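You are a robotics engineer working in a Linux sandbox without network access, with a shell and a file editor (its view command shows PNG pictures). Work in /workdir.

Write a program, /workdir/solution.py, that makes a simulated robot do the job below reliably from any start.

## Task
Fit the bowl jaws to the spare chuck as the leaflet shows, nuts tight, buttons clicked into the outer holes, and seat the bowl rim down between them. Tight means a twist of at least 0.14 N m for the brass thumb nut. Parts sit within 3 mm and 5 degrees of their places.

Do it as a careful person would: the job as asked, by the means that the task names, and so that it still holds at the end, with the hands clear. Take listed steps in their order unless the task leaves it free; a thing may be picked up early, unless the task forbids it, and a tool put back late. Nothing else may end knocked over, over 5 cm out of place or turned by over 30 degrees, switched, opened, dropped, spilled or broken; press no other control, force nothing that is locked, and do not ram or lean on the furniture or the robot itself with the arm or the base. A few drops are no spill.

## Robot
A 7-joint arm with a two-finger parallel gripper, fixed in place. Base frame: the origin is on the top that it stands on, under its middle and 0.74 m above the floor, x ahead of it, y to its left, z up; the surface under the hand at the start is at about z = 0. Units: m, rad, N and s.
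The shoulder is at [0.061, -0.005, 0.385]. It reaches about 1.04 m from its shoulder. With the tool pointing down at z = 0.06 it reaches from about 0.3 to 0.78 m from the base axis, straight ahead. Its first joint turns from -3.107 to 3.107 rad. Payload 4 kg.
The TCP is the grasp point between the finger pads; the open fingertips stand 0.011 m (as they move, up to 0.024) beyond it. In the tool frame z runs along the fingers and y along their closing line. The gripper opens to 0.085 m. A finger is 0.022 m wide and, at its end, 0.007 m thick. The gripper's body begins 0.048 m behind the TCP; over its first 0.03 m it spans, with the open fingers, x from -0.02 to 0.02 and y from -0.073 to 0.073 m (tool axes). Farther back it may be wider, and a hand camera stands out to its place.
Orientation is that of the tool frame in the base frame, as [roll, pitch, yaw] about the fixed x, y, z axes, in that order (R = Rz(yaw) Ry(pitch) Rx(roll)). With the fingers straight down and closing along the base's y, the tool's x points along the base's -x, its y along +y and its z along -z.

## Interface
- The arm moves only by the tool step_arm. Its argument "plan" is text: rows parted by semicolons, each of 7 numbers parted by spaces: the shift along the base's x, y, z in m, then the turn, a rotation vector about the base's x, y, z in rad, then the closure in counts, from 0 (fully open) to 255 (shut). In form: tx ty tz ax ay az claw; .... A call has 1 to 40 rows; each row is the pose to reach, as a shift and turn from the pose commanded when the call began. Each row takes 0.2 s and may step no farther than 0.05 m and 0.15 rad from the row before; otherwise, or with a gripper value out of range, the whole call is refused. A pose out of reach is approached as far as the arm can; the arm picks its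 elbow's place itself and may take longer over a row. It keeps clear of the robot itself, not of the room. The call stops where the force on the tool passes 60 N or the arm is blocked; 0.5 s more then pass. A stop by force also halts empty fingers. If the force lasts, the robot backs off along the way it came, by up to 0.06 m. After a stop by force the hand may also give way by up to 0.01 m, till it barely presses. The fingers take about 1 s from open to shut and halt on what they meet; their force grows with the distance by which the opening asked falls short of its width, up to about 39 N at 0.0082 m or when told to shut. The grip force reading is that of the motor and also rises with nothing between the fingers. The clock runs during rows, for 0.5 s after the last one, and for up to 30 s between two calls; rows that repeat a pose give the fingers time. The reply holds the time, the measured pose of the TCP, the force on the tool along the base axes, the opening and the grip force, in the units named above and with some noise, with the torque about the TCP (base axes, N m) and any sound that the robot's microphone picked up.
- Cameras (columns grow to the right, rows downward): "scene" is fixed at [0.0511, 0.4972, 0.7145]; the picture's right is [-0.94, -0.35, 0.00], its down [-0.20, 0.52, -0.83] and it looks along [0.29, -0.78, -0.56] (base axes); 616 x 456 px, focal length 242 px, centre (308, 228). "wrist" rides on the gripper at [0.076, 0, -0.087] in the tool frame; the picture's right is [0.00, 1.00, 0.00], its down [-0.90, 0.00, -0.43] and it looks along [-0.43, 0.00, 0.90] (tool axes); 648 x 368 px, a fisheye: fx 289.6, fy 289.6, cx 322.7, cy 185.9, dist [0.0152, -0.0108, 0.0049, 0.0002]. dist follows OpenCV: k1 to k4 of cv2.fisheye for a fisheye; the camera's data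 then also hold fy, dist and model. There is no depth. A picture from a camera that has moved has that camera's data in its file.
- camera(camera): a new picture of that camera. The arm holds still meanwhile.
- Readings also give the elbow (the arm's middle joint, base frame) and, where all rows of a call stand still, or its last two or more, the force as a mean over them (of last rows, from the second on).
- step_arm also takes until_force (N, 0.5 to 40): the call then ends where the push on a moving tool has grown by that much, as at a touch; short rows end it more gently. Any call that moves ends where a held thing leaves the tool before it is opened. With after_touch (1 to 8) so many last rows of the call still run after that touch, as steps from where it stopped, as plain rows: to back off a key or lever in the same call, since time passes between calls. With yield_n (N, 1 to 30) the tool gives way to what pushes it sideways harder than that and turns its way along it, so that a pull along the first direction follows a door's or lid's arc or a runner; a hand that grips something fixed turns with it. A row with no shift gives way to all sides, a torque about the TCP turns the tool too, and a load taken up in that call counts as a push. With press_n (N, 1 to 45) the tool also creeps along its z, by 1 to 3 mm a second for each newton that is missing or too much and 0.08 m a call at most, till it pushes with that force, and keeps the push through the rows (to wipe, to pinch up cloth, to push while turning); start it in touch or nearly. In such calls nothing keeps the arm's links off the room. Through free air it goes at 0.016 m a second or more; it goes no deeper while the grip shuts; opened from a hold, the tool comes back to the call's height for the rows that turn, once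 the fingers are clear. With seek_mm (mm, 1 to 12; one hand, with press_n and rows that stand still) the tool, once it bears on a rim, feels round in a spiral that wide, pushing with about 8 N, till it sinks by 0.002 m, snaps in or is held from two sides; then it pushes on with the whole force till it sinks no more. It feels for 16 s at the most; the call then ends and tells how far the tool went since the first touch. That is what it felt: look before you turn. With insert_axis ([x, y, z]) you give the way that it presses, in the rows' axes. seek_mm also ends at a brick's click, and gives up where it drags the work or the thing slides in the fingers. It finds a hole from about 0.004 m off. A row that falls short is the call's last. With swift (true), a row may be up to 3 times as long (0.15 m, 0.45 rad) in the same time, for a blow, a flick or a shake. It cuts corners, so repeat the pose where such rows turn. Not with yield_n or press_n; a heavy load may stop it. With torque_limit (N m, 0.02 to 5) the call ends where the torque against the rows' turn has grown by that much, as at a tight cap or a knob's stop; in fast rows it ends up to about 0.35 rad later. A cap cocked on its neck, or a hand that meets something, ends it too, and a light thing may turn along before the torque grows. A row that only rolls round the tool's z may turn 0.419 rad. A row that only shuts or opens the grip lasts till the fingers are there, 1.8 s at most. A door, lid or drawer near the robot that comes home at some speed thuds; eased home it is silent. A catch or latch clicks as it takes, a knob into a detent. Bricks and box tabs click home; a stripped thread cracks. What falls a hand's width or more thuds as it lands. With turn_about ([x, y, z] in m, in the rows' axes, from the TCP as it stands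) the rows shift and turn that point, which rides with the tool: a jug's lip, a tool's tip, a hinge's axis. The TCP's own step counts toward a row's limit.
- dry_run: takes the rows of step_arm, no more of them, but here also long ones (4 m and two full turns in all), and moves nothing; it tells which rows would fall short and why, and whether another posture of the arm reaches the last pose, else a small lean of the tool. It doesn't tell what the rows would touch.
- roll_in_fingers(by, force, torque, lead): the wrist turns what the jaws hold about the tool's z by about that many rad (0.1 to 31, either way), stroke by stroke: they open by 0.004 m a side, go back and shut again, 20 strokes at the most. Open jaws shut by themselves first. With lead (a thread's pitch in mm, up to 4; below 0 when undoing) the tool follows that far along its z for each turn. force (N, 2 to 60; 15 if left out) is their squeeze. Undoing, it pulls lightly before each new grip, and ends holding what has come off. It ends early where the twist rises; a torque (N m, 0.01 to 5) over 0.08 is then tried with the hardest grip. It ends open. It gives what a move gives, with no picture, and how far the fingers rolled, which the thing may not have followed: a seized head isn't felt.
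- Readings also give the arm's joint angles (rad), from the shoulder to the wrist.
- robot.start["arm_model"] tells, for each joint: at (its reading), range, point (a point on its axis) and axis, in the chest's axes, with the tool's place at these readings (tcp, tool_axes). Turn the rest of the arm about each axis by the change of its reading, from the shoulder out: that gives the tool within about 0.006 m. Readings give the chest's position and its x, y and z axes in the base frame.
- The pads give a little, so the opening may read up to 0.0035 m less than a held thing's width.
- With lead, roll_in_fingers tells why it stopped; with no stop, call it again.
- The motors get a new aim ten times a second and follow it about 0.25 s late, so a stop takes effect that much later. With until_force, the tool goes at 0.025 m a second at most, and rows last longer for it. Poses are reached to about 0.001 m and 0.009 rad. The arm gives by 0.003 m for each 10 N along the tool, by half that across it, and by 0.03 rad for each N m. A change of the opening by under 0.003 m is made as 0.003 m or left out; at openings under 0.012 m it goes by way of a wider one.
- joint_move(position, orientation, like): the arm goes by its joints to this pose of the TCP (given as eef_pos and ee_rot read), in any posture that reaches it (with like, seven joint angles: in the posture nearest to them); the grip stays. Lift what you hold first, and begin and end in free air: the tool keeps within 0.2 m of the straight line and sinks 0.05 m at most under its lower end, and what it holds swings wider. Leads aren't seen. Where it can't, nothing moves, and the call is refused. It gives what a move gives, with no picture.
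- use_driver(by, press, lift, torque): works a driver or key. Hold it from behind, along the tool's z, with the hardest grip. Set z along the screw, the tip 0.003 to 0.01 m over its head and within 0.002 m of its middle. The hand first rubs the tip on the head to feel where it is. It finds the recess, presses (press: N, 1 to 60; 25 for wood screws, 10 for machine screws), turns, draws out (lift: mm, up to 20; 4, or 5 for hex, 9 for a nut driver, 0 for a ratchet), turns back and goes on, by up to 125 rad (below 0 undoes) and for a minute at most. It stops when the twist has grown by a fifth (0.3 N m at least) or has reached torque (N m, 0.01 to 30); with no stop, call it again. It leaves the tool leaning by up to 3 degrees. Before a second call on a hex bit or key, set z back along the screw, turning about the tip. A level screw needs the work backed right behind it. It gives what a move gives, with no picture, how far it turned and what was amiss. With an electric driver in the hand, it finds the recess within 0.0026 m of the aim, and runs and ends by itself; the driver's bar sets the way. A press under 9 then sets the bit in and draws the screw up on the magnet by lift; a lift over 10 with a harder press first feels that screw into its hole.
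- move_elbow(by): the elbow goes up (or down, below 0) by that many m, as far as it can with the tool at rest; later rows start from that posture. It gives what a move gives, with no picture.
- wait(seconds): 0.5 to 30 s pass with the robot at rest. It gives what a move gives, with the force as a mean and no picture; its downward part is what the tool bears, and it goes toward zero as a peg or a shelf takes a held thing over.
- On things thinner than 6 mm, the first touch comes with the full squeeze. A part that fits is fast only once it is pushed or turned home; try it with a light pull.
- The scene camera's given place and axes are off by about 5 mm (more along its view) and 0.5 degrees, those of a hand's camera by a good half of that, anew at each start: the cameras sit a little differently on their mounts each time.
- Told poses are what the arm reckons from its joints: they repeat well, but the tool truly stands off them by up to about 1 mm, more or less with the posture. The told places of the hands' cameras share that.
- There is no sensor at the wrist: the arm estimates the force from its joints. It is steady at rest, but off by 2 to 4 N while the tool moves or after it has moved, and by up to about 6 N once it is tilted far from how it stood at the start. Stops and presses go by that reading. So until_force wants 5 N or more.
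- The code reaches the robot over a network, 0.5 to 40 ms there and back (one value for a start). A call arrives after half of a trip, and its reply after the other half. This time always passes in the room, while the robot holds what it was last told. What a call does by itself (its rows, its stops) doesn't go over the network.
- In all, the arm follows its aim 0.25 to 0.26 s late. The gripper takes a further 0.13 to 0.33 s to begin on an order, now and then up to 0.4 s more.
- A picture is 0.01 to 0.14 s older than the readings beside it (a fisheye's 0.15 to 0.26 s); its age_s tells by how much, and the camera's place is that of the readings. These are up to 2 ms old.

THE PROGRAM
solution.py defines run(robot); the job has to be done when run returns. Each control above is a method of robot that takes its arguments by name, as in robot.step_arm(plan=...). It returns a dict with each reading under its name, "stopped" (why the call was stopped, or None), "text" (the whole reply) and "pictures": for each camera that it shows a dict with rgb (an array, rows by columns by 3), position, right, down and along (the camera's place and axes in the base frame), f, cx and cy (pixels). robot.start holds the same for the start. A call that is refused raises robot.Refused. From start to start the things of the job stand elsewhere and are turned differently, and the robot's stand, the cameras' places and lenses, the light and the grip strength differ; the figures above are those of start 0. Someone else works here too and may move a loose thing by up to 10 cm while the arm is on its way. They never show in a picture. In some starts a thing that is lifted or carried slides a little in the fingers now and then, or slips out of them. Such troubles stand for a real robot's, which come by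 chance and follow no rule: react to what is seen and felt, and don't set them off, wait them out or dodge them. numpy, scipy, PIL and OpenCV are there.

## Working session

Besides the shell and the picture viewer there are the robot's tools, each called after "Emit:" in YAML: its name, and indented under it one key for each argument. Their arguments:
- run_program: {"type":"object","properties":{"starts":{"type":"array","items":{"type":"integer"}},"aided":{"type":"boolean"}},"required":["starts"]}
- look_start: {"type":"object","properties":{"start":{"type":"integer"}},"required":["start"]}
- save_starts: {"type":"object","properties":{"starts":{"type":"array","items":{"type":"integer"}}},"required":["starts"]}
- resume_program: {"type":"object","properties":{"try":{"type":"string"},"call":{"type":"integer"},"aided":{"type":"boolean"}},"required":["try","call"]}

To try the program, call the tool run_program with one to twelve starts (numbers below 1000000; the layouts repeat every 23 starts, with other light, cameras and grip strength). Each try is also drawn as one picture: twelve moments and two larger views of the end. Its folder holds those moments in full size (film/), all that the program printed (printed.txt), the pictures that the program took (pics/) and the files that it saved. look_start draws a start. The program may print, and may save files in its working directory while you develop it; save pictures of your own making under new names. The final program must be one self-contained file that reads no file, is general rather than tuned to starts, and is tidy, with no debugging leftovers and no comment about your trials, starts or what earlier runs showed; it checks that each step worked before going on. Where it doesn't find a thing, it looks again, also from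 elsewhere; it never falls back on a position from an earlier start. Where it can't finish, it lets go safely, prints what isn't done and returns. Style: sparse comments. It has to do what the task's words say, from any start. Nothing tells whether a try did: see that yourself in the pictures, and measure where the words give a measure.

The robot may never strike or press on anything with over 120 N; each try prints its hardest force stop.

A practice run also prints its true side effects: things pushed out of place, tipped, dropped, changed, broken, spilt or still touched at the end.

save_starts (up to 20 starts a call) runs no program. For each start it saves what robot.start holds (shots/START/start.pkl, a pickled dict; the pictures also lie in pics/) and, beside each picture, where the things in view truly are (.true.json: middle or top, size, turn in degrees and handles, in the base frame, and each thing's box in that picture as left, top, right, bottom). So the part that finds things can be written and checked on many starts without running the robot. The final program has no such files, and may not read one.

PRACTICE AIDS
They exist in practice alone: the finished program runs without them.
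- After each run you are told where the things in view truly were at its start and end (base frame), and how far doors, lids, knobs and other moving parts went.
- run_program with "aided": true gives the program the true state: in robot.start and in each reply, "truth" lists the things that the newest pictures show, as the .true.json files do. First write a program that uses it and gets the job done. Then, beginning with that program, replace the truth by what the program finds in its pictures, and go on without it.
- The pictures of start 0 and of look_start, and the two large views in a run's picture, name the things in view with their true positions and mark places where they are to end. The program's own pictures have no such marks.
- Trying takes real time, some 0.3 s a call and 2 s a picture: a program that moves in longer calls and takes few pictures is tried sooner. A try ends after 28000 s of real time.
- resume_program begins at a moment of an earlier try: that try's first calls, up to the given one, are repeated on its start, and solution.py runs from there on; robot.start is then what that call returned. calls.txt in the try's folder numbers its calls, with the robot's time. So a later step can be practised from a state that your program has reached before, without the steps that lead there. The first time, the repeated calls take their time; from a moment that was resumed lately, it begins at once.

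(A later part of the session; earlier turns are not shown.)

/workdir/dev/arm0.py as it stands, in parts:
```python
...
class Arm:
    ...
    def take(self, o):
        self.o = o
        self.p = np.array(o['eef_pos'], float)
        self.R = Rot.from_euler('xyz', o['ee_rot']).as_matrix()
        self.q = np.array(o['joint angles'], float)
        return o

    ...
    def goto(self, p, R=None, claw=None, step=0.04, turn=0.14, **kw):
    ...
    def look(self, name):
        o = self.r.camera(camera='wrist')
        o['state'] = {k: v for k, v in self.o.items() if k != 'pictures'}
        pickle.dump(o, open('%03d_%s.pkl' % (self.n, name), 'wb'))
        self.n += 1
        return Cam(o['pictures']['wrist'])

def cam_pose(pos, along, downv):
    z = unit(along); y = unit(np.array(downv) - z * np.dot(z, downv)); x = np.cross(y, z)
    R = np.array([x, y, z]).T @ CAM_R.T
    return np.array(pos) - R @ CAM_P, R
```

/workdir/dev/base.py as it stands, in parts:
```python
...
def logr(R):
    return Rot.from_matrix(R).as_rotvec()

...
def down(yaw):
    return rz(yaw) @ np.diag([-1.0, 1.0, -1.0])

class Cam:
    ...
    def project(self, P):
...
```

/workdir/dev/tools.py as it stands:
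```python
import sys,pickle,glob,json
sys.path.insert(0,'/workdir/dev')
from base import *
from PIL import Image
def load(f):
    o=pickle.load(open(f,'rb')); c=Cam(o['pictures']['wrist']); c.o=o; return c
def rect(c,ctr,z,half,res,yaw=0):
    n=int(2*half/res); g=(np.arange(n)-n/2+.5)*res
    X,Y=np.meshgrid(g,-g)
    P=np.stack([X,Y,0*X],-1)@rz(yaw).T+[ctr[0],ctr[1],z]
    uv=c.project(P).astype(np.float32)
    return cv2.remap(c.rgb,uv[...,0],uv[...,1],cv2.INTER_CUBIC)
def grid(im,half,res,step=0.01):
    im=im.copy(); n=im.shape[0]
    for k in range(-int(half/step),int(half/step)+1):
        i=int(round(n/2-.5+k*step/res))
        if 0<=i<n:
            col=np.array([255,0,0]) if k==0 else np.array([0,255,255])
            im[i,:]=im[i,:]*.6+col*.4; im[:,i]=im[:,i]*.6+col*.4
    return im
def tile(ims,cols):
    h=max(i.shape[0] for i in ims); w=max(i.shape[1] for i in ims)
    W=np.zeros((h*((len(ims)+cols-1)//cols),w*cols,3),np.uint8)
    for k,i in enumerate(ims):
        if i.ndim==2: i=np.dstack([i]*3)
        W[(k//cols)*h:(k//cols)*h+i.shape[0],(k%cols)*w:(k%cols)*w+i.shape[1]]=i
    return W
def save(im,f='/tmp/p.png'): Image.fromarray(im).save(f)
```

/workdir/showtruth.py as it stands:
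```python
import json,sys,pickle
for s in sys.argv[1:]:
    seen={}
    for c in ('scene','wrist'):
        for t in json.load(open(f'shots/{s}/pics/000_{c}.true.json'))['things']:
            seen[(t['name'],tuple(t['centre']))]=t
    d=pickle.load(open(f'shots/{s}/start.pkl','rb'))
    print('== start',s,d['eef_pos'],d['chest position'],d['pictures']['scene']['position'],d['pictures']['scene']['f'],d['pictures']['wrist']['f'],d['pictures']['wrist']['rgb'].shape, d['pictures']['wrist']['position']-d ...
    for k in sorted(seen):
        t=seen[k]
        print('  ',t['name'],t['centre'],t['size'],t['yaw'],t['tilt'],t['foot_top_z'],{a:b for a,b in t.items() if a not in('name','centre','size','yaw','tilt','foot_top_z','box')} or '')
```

View /tmp/p.png

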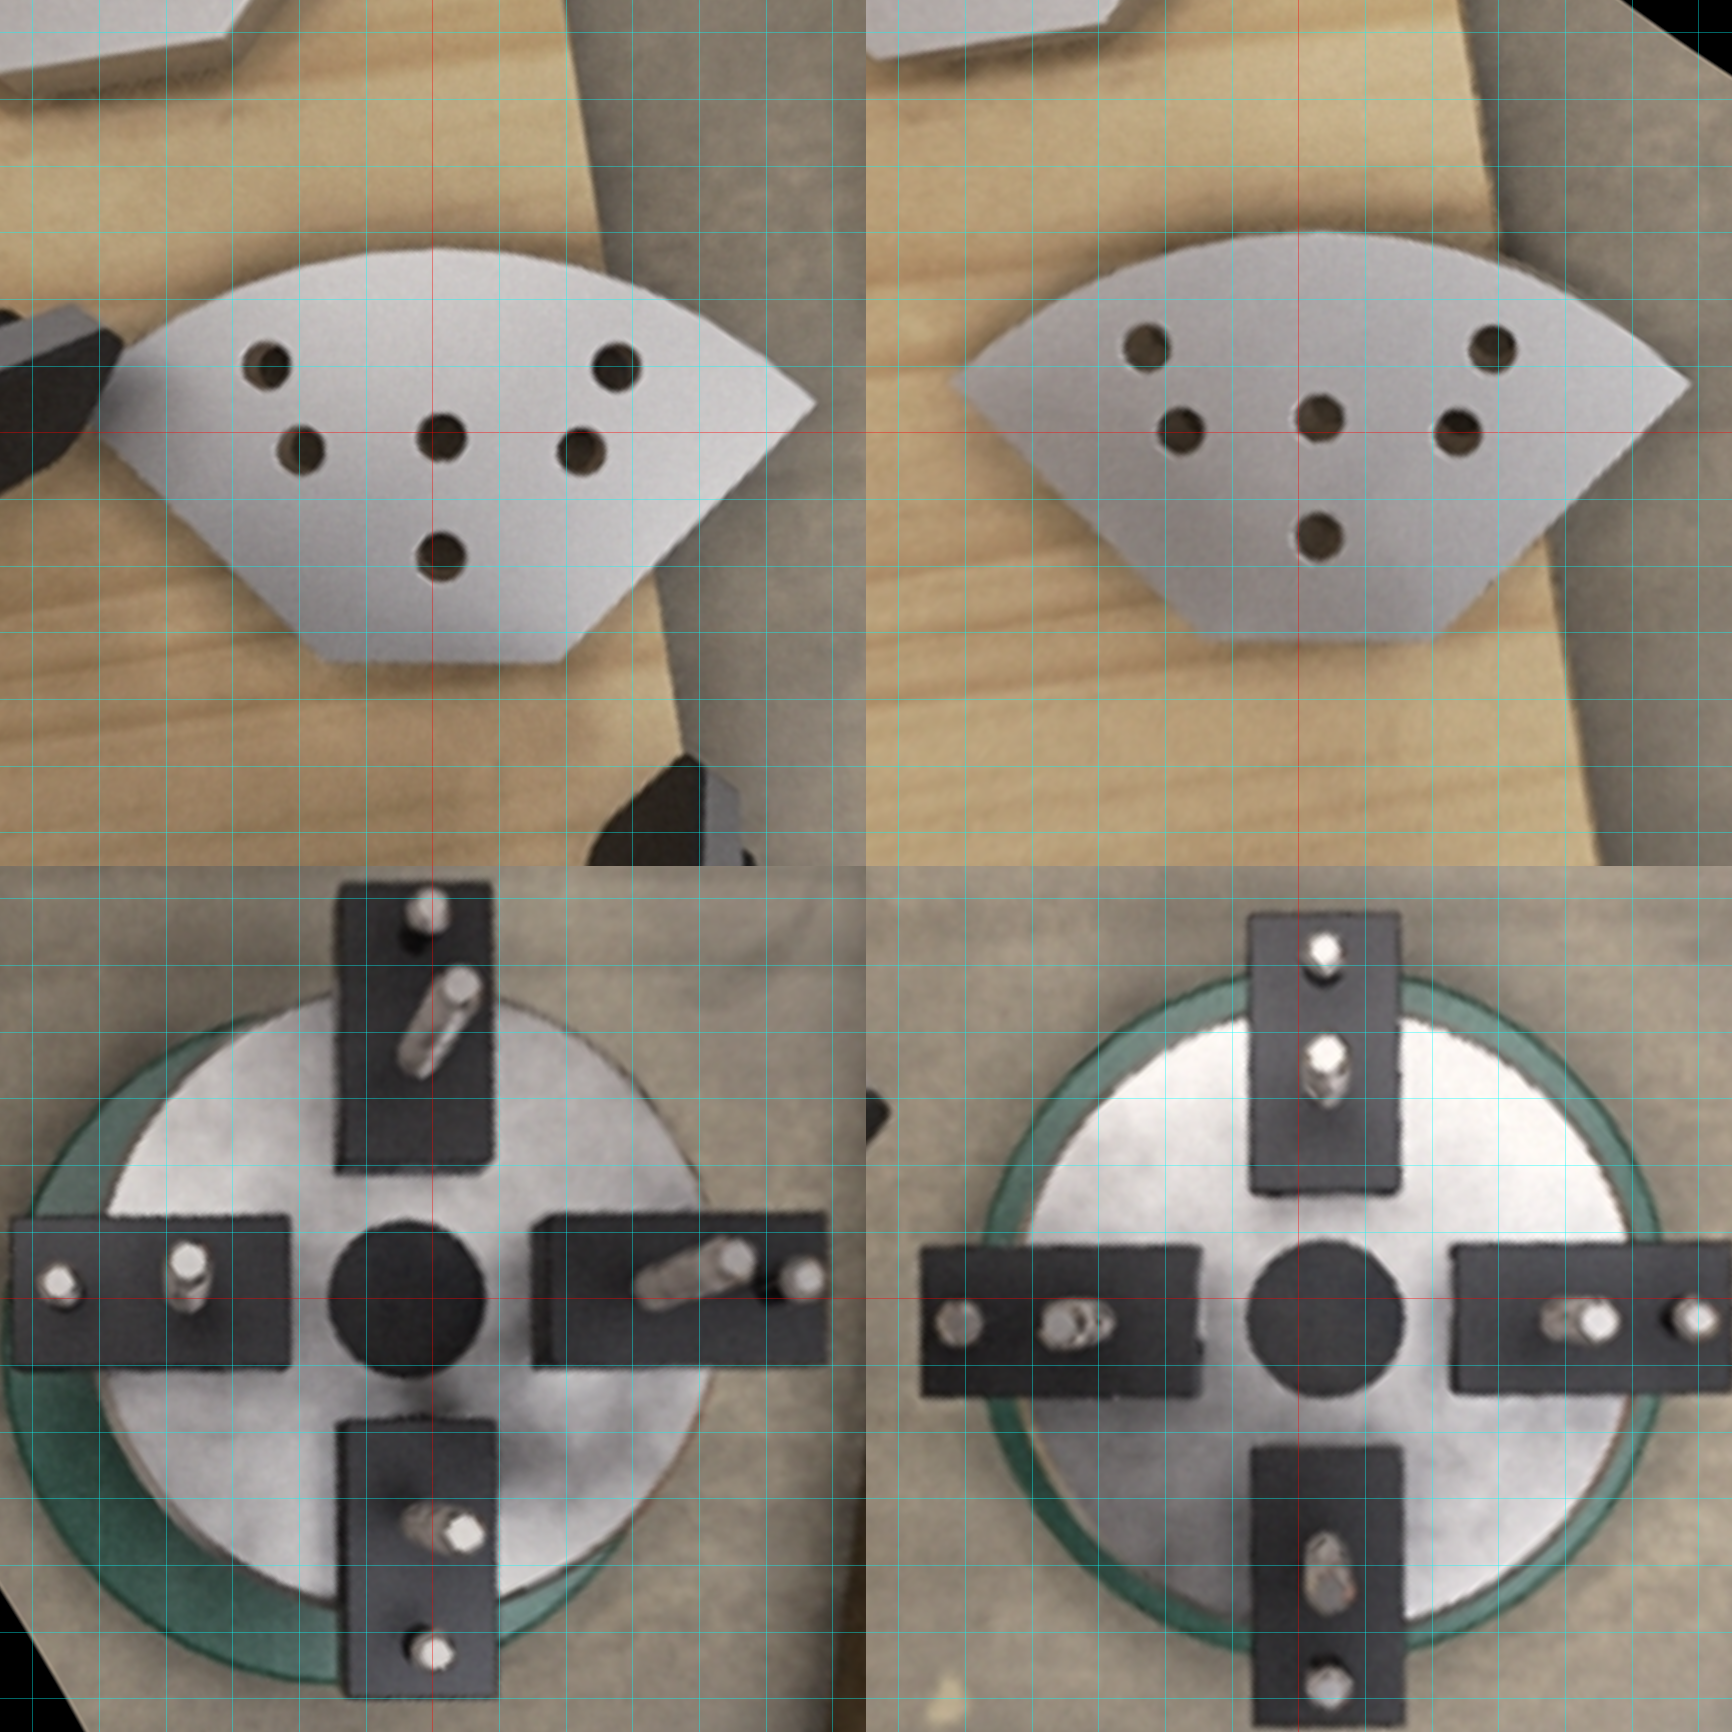

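```bash
cd /workdir/dev; ls; python3 - <<'E'
from tools import *
d='/workdir/runs/005_start0/'
CR=np.array([[0, 1, 0], [-0.9026, 0, -0.4304], [-0.4304, 0, 0.9026]]).T
for f in sorted(glob.glob(d+'0*.pkl')):
    c=load(f); s=c.o['state']; R=Rot.from_euler('xyz',s['ee_rot']).as_matrix()
    dp=c.pos-s['eef_pos']-R@[0.0762,0,-0.087]
    dp2=c.pos-s['eef_pos']-c.R@CR.T@[0.0762,0,-0.087]
    print(f[-16:],(dp*1000).round(2),(dp2*1000).round(2), (logr(c.R@CR.T@R.T)*1000).round(1), s['joint angles'], c.o['pictures']['wrist']['age_s'])
E
```

```text
arm0.py
base.py
ex1.py
tools.py
rt0/000_leaf.pkl [ 0.22  0.43 -0.16] [ 0.07  0.58 -0.14] [ 2.2  2.4 -0.7] [-0.159, 0.613, 0.068, 1.73, 0.435, 1.136, 0.752] 0.217
rt0/001_leaf.pkl [-0.02  0.58  0.14] [0.15 0.45 0.06] [1.2 0.1 2.3] [-0.34, 0.787, 0.099, 1.532, 0.469, 1.077, 0.925] 0.21
rt0/002_leaf.pkl [ 0.42  0.34 -0.16] [ 0.49  0.32 -0.26] [2.3 0.9 1.3] [-0.236, 0.637, 0.11, 1.873, 0.503, 0.937, 0.754] 0.229
rt0/003_leaf.pkl [0.34 0.31 0.04] [ 0.34  0.38 -0.09] [3.5 1.8 0.9] [-0.105, 0.517, 0.103, 2.157, 0.52, 0.84, 0.564] 0.205
t0/004_chuck.pkl [0.51 0.15 0.15] [0.48 0.51 0.23] [ 2.7  0.6 -1.7] [-0.077, 0.628, 0.106, 1.953, -0.12, 0.569, 0.122] 0.223
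t0/005_chuck.pkl [0.18 0.4  0.1 ] [0.24 0.67 0.34] [ 3.1  0.  -0.7] [0.271, 0.71, 0.524, 1.871, -0.532, 0.7, -1.075] 0.235
t0/006_chuck.pkl [0.3  0.28 0.3 ] [0.24 0.57 0.25] [ 3.8  0.7 -0.5] [0.412, 0.883, 0.909, 1.766, -0.853, 0.942, -2.278] 0.213
007_chucktop.pkl [ 0.13  0.23 -0.33] [ 0.03  0.67 -0.35] [3.7 0.8 1.2] [0.288, 1.155, 0.894, 1.227, -0.635, 1.522, -2.56] 0.226
008_platetop.pkl [-0.03  0.27  0.09] [0.1  0.65 0.13] [ 3.4 -1.2  0.1] [-0.206, 1.48, 0.981, 0.038, -0.867, 2.049, -2.876] 0.217
009_platetop.pkl [0.27 0.34 0.19] [0.45 0.66 0.25] [ 2.9 -1.6  0.1] [-0.199, 1.611, 1.033, 0.058, -0.929, 1.909, -2.882] 0.216
t0/010_plate.pkl [0.15 0.21 0.73] [0.13 0.56 0.72] [3.2 0.2 1. ] [0.187, 1.264, 1.072, 1.272, -1.126, 1.203, -2.213] 0.209
art0/011_nut.pkl [0.38 0.47 0.48] [0.32 0.65 0.43] [ 2.6  0.6 -0.6] [0.215, 1.337, 1.054, 1.08, -1.117, 1.234, -2.412] 0.238
/012_buttons.pkl [0.31 0.41 0.27] [0.23 0.74 0.2 ] [2.7 0.9 1.2] [1.054, 0.853, 1.328, 2.014, -0.979, 1.089, -2.414] 0.206
/013_buttons.pkl [0.45 0.41 0.43] [0.33 0.74 0.33] [2.8 1.4 1.1] [0.908, 1.108, 1.047, 2.073, -1.374, 0.908, -2.162] 0.235
rt0/014_bowl.pkl [-0.29  0.36 -0.03] [-0.35  0.52 -0.08] [1.5 0.7 0.4] [1.021, 0.775, 1.286, 2.473, -1.203, 0.813, -1.946] 0.21
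```

```bash
cd /workdir/dev; cat > ex2.py <<'E'
def run(robot):
    a = Arm(robot)
    ch = np.array([0.5, -0.064, 0.09])
    def still():
        a.take(robot.wait(seconds=0.6))
    a.goto([0.53, -0.064, 0.25], down(0))
    for yaw, h, off in ((0, 0.2, 0.0), (0, 0.13, 0.03), (1.2, 0.135, 0.0), (2.4, 0.13, 0.05), (2.4, 0.22, 0.03), (3.6, 0.14, 0.02), (4.7, 0.13, 0.04)):
        R = down(yaw)
        a.goto(np.array([ch[0], ch[1], h]) - R @ [off, 0, 0], R)
        still(); a.look('chuck')
    a.goto([0.53, -0.064, 0.16], down(3.0))
    p, R = cam_pose(ch + [0.11, 0, 0.07], [-1, 0, -0.9], [0, 0, 1])
    print(p, robot.dry_run(plan=' '.join('%.4f' % v for v in [*(p - a.cp), *logr(R @ a.cR.T)]) + ' 0')['text'])
    a.goto([0.55, -0.064, 0.2], down(2.4))
    for yaw, h, off in ((2.4, 0.1, 0.03), (2.4, 0.06, 0.02), (0.9, 0.06, 0.02), (-0.4, 0.07, 0.03)):
        R = down(yaw)
        if yaw == 2.4 and h == 0.1:
            a.goto(np.array([0.6, -0.24, 0.2]) - R @ [off, 0, 0], R)
        a.goto(np.array([0.6, -0.24, h]) - R @ [off, 0, 0], R)
        still(); a.look('plate')
    a.goto([0.6, -0.2, 0.2], down(0))
    a.goto([0.696, -0.117, 0.15], down(0))
    for c in (0, 60, 120, 180, 255):
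        a.goto([0.696, -0.117, 0.065], down(0), c)
        still(); still(); print(a.o['finger_gap']); a.look('nut')
    a.goto([0.696, -0.117, 0.2], down(0), 0)
    a.goto([0.45, 0.15, 0.25], down(0), 0)
    a.goto([0.2, 0.28, 0.42], down(0), 0)
    for yaw in (0.35, 0.35 + 1.57, 0.35 + 3.14):
        a.goto([0.14, 0.27, 0.45], down(yaw), 0)
        o = robot.camera(camera='scene'); o['state'] = {k: v for k, v in a.o.items() if k != 'pictures'}
        pickle.dump(o, open('scene%.0f.pkl' % (yaw * 10), 'wb'))
    print(robot.move_elbow(by=0.3)['text'])
E
cat base.py arm0.py ex2.py > ../solution.py
```

```text
(no output)
```

Emit:
run_program:
  starts: [0]
  aided: true

```text
start 0: the program ran to its end; ended at 76 s after 70 calls; force stops 0; side effects: none; picture: runs/006_start0/film.png
truly, at the start (base frame, m): spare chuck middle [0.5, -0.064, 0.051], turned 139.0 degrees; jaw plate middle [0.751, -0.285, 0.023], turned 135.0 degrees; jaw plate middle [0.623, -0.167, 0.023], turned 126.0 degrees; jaw plate middle [0.725, -0.415, 0.021], turned 12.0 degrees; jaw plate middle [0.584, -0.26, 0.023], turned 135.0 degrees; turned bowl middle [0.285, 0.042, 0.046], turned 131.0 degrees; brass thumb nut middle [0.824, -0.244, 0.025], turned 135.0 degrees; rubber button middle [0.455, 0.091, 0.022], turned 131.0 degrees; rubber button middle [0.422, 0.129, 0.022], turned 131.0 degrees; brass thumb nut middle [0.781, -0.218, 0.025], turned -97.0 degrees; rubber button middle [0.389, 0.166, 0.022], turned 131.0 degrees; rubber button middle [0.357, 0.204, 0.022], turned 131.0 degrees; brass thumb nut middle [0.739, -0.159, 0.025], turned 135.0 degrees; rubber button middle [0.417, 0.058, 0.022], turned 131.0 degrees; rubber button middle [0.385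, 0.096, 0.022], turned 131.0 degrees; brass thumb nut middle [0.696, -0.117, 0.025], turned 135.0 degrees
truly, at the end (base frame, m): spare chuck middle [0.5, -0.064, 0.051], turned 139.0 degrees; jaw plate middle [0.623, -0.167, 0.023], turned 126.0 degrees; jaw plate middle [0.584, -0.26, 0.023], turned 135.0 degrees; turned bowl middle [0.285, 0.042, 0.046], turned 131.0 degrees; rubber button middle [0.455, 0.091, 0.022], turned 131.0 degrees; rubber button middle [0.422, 0.129, 0.022], turned 131.0 degrees; rubber button middle [0.389, 0.166, 0.022], turned 131.0 degrees; rubber button middle [0.357, 0.204, 0.022], turned 131.0 degrees; rubber button middle [0.417, 0.058, 0.022], turned 131.0 degrees; rubber button middle [0.385, 0.096, 0.022], turned 131.0 degrees; rubber button middle [0.352, 0.134, 0.022], turned 131.0 degrees; rubber button middle [0.319, 0.171, 0.022], turned 131.0 degrees; button board middle [0.33, 0.082, 0.009], turned 131.0 degrees
0.    0.89  0.7   1.32 -0.59  1.13 -2.37] F [-0.3, -0.2, -1.9] gap 0.0851 t 41.0
goto [ 0.696 -0.117  0.15 ] err mm [0.1 0.8 0.2] rot [-0.0016  0.002  -0.0006] q [ 0.08  1.11  0.68  1.   -0.64  1.23 -2.63] F [-0.5, -0.6, 0.1] gap 0.0851 t 42.4
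goto [ 0.696 -0.117  0.065] err mm [-0.3 -0.4  0.1] rot [ 0.0016 -0.002  -0.0004] q [ 0.07  1.22  0.64  1.02 -0.68  1.08 -2.6 ] F [-0.8, 1.6, -1.1] gap 0.0851 t 43.5
0.0851
goto [ 0.696 -0.117  0.065] err mm [-0.3 -0.2  0.4] rot [-0.0006 -0.002  -0.0004] q [ 0.07  1.22  0.64  1.02 -0.68  1.08 -2.6 ] F [-1.1, 2.0, -1.5] gap 0.0653 t 47.0
0.0653
goto [ 0.696 -0.117  0.065] err mm [-0.3 -0.2  0.3] rot [-0.0006 -0.002  -0.0004] q [ 0.07  1.22  0.64  1.02 -0.68  1.08 -2.6 ] F [-1.1, 1.8, -1.4] gap 0.0451 t 50.6
0.0451
goto [ 0.696 -0.117  0.065] err mm [-0.3 -0.2  0.3] rot [-0.0006 -0.002  -0.0004] q [ 0.07  1.22  0.64  1.02 -0.68  1.08 -2.6 ] F [-1.0, 1.7, -1.2] gap 0.0253 t 54.1
0.0253
goto [ 0.696 -0.117  0.065] err mm [-0.3 -0.1  0.3] rot [-0.0006 -0.002  -0.0004] q [ 0.07  1.22  0.64  1.02 -0.68  1.08 -2.6 ] F [-1.1, 1.9, -1.3] gap 0.0 t 57.7
0.0
goto [ 0.696 -0.117  0.2  ] err mm [0.  0.3 0.1] rot [ 0.0036 -0.002  -0.0016] q [ 0.07  1.04  0.69  0.95 -0.61  1.32 -2.65] F [-0.4, 1.6, -1.3] gap 0.0848 t 61.4
goto [0.45 0.15 0.25] err mm [ 0.  -0.1 -0.2] rot [ 0.0016 -0.004  -0.0016] q [ 1.02  0.59  0.98  1.87 -0.58  1.   -2.93] F [-0.9, 1.2, -1.4] gap 0.0851 t 63.9
goto [0.2  0.28 0.42] err mm [ 24.  -12.6 -16.3] rot [ 0.0016 -0.002  -0.0016] q [ 1.89  1.1   2.34  1.86 -0.81  2.04 -2.78] F [0.8, 0.5, -1.2] gap 0.0851 t 68.2
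goto [0.14 0.27 0.45] err mm [ 84.5  -2.7 -46.4] rot [ 0.0036  0.0006 -0.3516] q [ 1.88  1.09  2.33  1.86 -0.81  2.05 -2.78] F [0.6, 0.6, -1.3] gap 0.0851 t 68.9
goto [0.14 0.27 0.45] err mm [ 84.4  -2.6 -46.8] rot [ 0.0014  0.0039 -0.3494] q [ 1.88  1.1   2.33  1.86 -0.81  2.05 -1.2 ] F [-0.4, 0.8, -2.4] gap 0.0851 t 71.9
goto [0.14 0.27 0.45] err mm [ 84.2  -2.3 -46.3] rot [-0.0019  0.0017 -0.3484] q [ 1.89  1.09  2.33  1.86 -0.81  2.04  0.36] F [-0.5, 0.1, -0.2] gap 0.0851 t 74.9
time_s: 75.8
eef_pos: [0.2241, 0.2677, 0.4037]
ee_rot: [3.142, 0.001, -0.004]
contact_force: [-0.5, 0.2, -0.1]
moment: [0.08, 0.06, -0.21]
finger_gap: 0.0851
grip_force: 0.0
joint angles: [1.887, 1.093, 2.328, 1.859, -0.808, 2.044, 0.354]
elbow: [-0.042, 0.3622, 0.5739]
out of reach, approached as far as the arm can: row 1
chest position: [0.0, 0.0, 0.3847]
chest axes: [[1.0, 0.0, 0.0], [0.0, 1.0, 0.0], [0.0, 0.0, 1.0]]
```

Emit:
save_starts:
  starts: [23,46,28,500]

```text
shots/23: start.pkl, pics/000_scene.true.json, pics/000_wrist.true.json
shots/46: start.pkl, pics/000_scene.true.json, pics/000_wrist.true.json
shots/28: start.pkl, pics/000_scene.true.json, pics/000_wrist.true.json
shots/500: start.pkl, pics/000_scene.true.json, pics/000_wrist.true.json
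```

```bash
cd /workdir; python3 showtruth.py 23 46 28 500 | grep -v button | sed 's/\[0.021, 0.021, 0.014\]//; s/\[0.107, 0.059, 0.01\]//'; cd dev; head -30 ../runs/006_start0/printed.txt | cut -c1-200; python3 - <<'E'
from tools import *
d='/workdir/runs/006_start0/'
ims=[load(f).rgb for f in sorted(glob.glob(d+'0*.pkl'))[6:]]
for f in sorted(glob.glob(d+'scene*.pkl')):
    o=pickle.load(open(f,'rb')); c=Cam(o['pictures']['scene']); u,v=c.project(np.array(o['state']['eef_pos'])+[0,0,0.08]).astype(int)
    ims.append(cv2.resize(c.rgb[max(v-92,0):v+92,max(u-110,0):u+110],None,fx=2,fy=2,interpolation=cv2.INTER_CUBIC))
save(tile(ims,3))
E
```

```text
== start 23 [0.4593, 0.0214, 0.3414] [-0.0001, 0.0, 0.3847] [0.0514 0.6475 0.5544] 241.7 289.6 (368, 648, 3) [-7.68e-02  1.00e-04  8.72e-02]
   brass thumb nut [0.696, -0.117, 0.025]  135.0 0 [0.018, 0.032] 
   jaw plate [0.584, -0.26, 0.023]  135.0 0 [0.018, 0.028] 
   jaw plate [0.623, -0.167, 0.023]  126.0 0 [0.018, 0.028] 
   jaw plate [0.725, -0.415, 0.021]  12.0 29 [-0.011, 0.052] 
   jaw plate [0.751, -0.285, 0.023]  135.0 0 [0.018, 0.028] 
   spare chuck [0.5, -0.064, 0.051] [0.14, 0.14, 0.102] 139.0 0 [0.0, 0.102] 
   turned bowl [0.285, 0.042, 0.046] [0.112, 0.112, 0.056] 131.0 0 [0.018, 0.074] 
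== start 46 [0.5292, -0.0037, 0.3425] [-0.0, -0.0001, 0.385] [0.2219 0.6478 0.7144] 312.4 289.6 (368, 648, 3) [-0.0766  0.0005  0.087 ]
   brass thumb nut [0.696, -0.117, 0.025]  135.0 0 [0.018, 0.032] 
   brass thumb nut [0.739, -0.159, 0.025]  135.0 0 [0.018, 0.032] 
   jaw plate [0.584, -0.26, 0.023]  135.0 0 [0.018, 0.028] 
   jaw plate [0.623, -0.167, 0.023]  126.0 0 [0.018, 0.028] 
   jaw plate [0.725, -0.415, 0.021]  12.0 29 [-0.011, 0.052] 
   jaw plate [0.751, -0.285, 0.023]  135.0 0 [0.018, 0.028] 
   spare chuck [0.5, -0.064, 0.051] [0.14, 0.14, 0.102] 139.0 0 [0.0, 0.102] 
   turned bowl [0.285, 0.042, 0.046] [0.112, 0.112, 0.056] 131.0 0 [0.018, 0.074] 
== start 28 [0.335, 0.3174, 0.3071] [0.0001, -0.0, 0.3849] [ 0.3997 -0.4973  0.5541] 231.4 289.6 (368, 648, 3) [-7.59e-02  1.00e-04  8.70e-02]
   brass thumb nut [0.316, -0.286, 0.025]  -105.0 0 [0.018, 0.032] 
   brass thumb nut [0.373, -0.229, 0.025]  38.0 0 [0.018, 0.032] 
   brass thumb nut [0.42, -0.192, 0.025]  38.0 0 [0.018, 0.032] 
   brass thumb nut [0.467, -0.155, 0.025]  38.0 0 [0.018, 0.032] 
   jaw plate [0.18, -0.08, 0.02]  -104.0 29 [-0.012, 0.053] 
   jaw plate [0.23, -0.233, 0.02]  -140.0 17 [0.0, 0.041] 
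   jaw plate [0.376, -0.025, 0.023]  -145.0 0 [0.018, 0.028] 
   jaw plate [0.409, -0.112, 0.023]  -160.0 0 [0.018, 0.028] 
   spare chuck [0.501, 0.074, 0.051] [0.14, 0.14, 0.102] -123.0 0 [0.0, 0.102] 
   turned bowl [0.628, 0.278, 0.046] [0.112, 0.112, 0.056] 37.0 0 [0.018, 0.074] 
== start 500 [0.4413, 0.2793, 0.3193] [-0.0, -0.0, 0.3848] [ 0.4007 -0.498   0.7137] 273.6 289.6 (368, 648, 3) [-0.0761 -0.0005  0.0872]
   brass thumb nut [0.703, -0.106, 0.025]  134.0 0 [0.018, 0.032] 
   brass thumb nut [0.745, -0.149, 0.025]  134.0 0 [0.018, 0.032] 
   brass thumb nut [0.786, -0.193, 0.025]  134.0 0 [0.018, 0.032] 
   brass thumb nut [0.805, -0.232, 0.025]  -101.0 0 [0.018, 0.032] 
   jaw plate [0.588, -0.248, 0.023]  134.0 0 [0.018, 0.028] 
   jaw plate [0.637, -0.385, 0.018]  -7.0 24 [-0.01, 0.047] 
   jaw plate [0.66, -0.178, 0.023]  134.0 0 [0.018, 0.028] 
   jaw plate [0.781, -0.348, 0.022]  -138.0 37 [-0.002, 0.045] 
   spare chuck [0.544, -0.037, 0.051] [0.14, 0.14, 0.102] 138.0 0 [0.0, 0.102] 
   turned bowl [0.29, 0.058, 0.046] [0.112, 0.112, 0.056] 132.0 0 [0.018, 0.074] 
goto [ 0.53  -0.064  0.25 ] err mm [ 0.1 -0.3 -0.2] rot [-0.0016 -0.      0.0006] q [ 0.37  0.65  0.82  1.67 -0.53  1.06 -2.53] F [-0.6, 0.4, -3.7] gap 0.0851 t 0.9
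goto [ 0.5   -0.064  0.2  ] err mm [-0.2  0.1 -0.2] rot [-0.0006 -0.002   0.0006] q [ 0.36  0.67  0.77  1.83 -0.6   0.88 -2.44] F [-0.4, -0.1, -0.4] gap 0.0851 t 1.9
goto [ 0.53  -0.064  0.13 ] err mm [ 0.3 -0.2 -0.4] rot [ 0.0004  0.004  -0.0006] q [ 0.28  0.84  0.67  1.77 -0.71  0.8  -2.4 ] F [-0.6, 0.9, -1.0] gap 0.0851 t 4.0
goto [ 0.5   -0.064  0.135] err mm [-0.2  0.2 -0.3] rot [0.0024 0.0008 0.0006] q [ 0.1   0.72  0.36  1.87 -0.41  0.63 -1.42] F [1.2, -1.9, -0.2] gap 0.0851 t 7.5
goto [ 0.4631 -0.0302  0.13  ] err mm [-0.5 -0.5  0.2] rot [-0.0012  0.0011 -0.0024] q [-0.04  0.66  0.05  2.   -0.06  0.49 -0.61] F [0.4, 0.2, -1.6] gap 0.0851 t 11.0
goto [ 0.4779 -0.0437  0.22  ] err mm [-0.4  0.1  0.4] rot [-0.0012  0.0011 -0.0034] q [-0.08  0.5   0.04  1.87 -0.03  0.78 -0.61] F [-1.1, 0.2, -2.3] gap 0.0851 t 13.5
goto [ 0.4821 -0.0729  0.14  ] err mm [-0.4  0.1 -0.1] rot [ 0.0023 -0.0011  0.0006] q [-0.35  0.69 -0.26  1.9   0.29  0.58  0.36] F [-0.3, 1.0, -0.1] gap 0.0851 t 17.0
goto [ 0.4995 -0.104   0.13  ] err mm [0.4 0.2 0.1] rot [ 0.003  -0.0016  0.0056] q [-0.59  0.8  -0.54  1.82  0.62  0.69  1.26] F [0.5, 1.0, -1.3] gap 0.0851 t 20.3
goto [ 0.53  -0.064  0.16 ] err mm [ 0.3  0.  -0.1] rot [ 0.0013 -0.0022  0.0006] q [-0.21  0.7  -0.1   1.74  0.1   0.71 -0.09] F [-0.9, 0.2, -0.8] gap 0.0851 t 24.6
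[ 0.50647836 -0.064       0.10874233] every row is in reach
goto [ 0.55  -0.064  0.2  ] err mm [ 0.6 -0.2  0. ] rot [-0.0004  0.0004 -0.0034] q [-0.1   0.66  0.04  1.63 -0.04  0.85 -0.58] F [0.4, -0.2, -0.7] gap 0.0851 t 26.2
goto [ 0.5779 -0.2197  0.2   ] err mm [-0.1 -0.7 -0.2] rot [0.0032 0.0011 0.0016] q [-0.38  0.79  0.05  1.35 -0.04  1.   -0.3 ] F [-0.2, 0.9, -0.8] gap 0.0851 t 27.6
goto [ 0.5779 -0.2197  0.1   ] err mm [ 0.8  0.2 -0.2] rot [-0.0003  0.0003 -0.0004] q [-0.38  0.94  0.05  1.41 -0.05  0.79 -0.3 ] F [-0.6, 0.2, 0.6] gap 0.0851 t 28.7
goto [ 0.5853 -0.2265  0.06  ] err mm [-0.2  0.2 -0.6] rot [ 0.0011  0.0017 -0.0004] q [-0.39  1.03  0.04  1.37 -0.06  0.74 -0.29] F [-1.6, 0.4, -0.9] gap 0.0851 t 30.8
goto [ 0.6124 -0.2243  0.06  ] err mm [ 0.6  0.4 -0.1] rot [ 0.0004  0.0005 -0.0024] q [-0.18  1.1   0.42  1.28 -0.5   0.87 -1.53] F [-1.3, -0.7, -1.1] gap 0.0851 t 34.7
goto [ 0.6276 -0.2517  0.07  ] err mm [ 0.3 -0.   0. ] rot [-0.0015  0.0006 -0.0016] q [-0.11  1.18  0.71  1.16 -0.77  1.05 -2.68] F [-0.8, -0.2, -2.1] gap 0.0851 t 38.4
goto [ 0.6 -0.2  0.2] err mm [-0.7  0.1  0.2] rot [ 0.0006 -0.002   0.0016] q [-0.    0.89  0.7   1.32 -0.59  1.13 -2.37] F [-0.3, -0.2, -1.9] gap 0.0851 t 41.0
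goto [ 0.696 -0.117  0.15 ] err mm [0.1 0.8 0.2] rot [-0.0016  0.002  -0.0006] q [ 0.08  1.11  0.68  1.   -0.64  1.23 -2.63] F [-0.5, -0.6, 0.1] gap 0.0851 t 42.4
goto [ 0.696 -0.117  0.065] err mm [-0.3 -0.4  0.1] rot [ 0.0016 -0.002  -0.0004] q [ 0.07  1.22  0.64  1.02 -0.68  1.08 -2.6 ] F [-0.8, 1.6, -1.1] gap 0.0851 t 43.5
0.0851
goto [ 0.696 -0.117  0.065] err mm [-0.3 -0.2  0.4] rot [-0.0006 -0.002  -0.0004] q [ 0.07  1.22  0.64  1.02 -0.68  1.08 -2.6 ] F [-1.1, 2.0, -1.5] gap 0.0653 t 47.0
0.0653
goto [ 0.696 -0.117  0.065] err mm [-0.3 -0.2  0.3] rot [-0.0006 -0.002  -0.0004] q [ 0.07  1.22  0.64  1.02 -0.68  1.08 -2.6 ] F [-1.1, 1.8, -1.4] gap 0.0451 t 50.6
0.0451
goto [ 0.696 -0.117  0.065] err mm [-0.3 -0.2  0.3] rot [-0.0006 -0.002  -0.0004] q [ 0.07  1.22  0.64  1.02 -0.68  1.08 -2.6 ] F [-1.0, 1.7, -1.2] gap 0.0253 t 54.1
0.0253
goto [ 0.696 -0.117  0.065] err mm [-0.3 -0.1  0.3] rot [-0.0006 -0.002  -0.0004] q [ 0.07  1.22  0.64  1.02 -0.68  1.08 -2.6 ] F [-1.1, 1.9, -1.3] gap 0.0 t 57.7
0.0
goto [ 0.696 -0.117  0.2  ] err mm [0.  0.3 0.1] rot [ 0.0036 -0.002  -0.0016] q [ 0.07  1.04  0.69  0.95 -0.61  1.32 -2.65] F [-0.4, 1.6, -1.3] gap 0.0848 t 61.4
goto [0.45 0.15 0.25] err mm [ 0.  -0.1 -0.2] rot [ 0.0016 -0.004  -0.0016] q [ 1.02  0.59  0.98  1.87 -0.58  1.   -2.93] F [-0.9, 1.2, -1.4] gap 0.0851 t 63.9
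```

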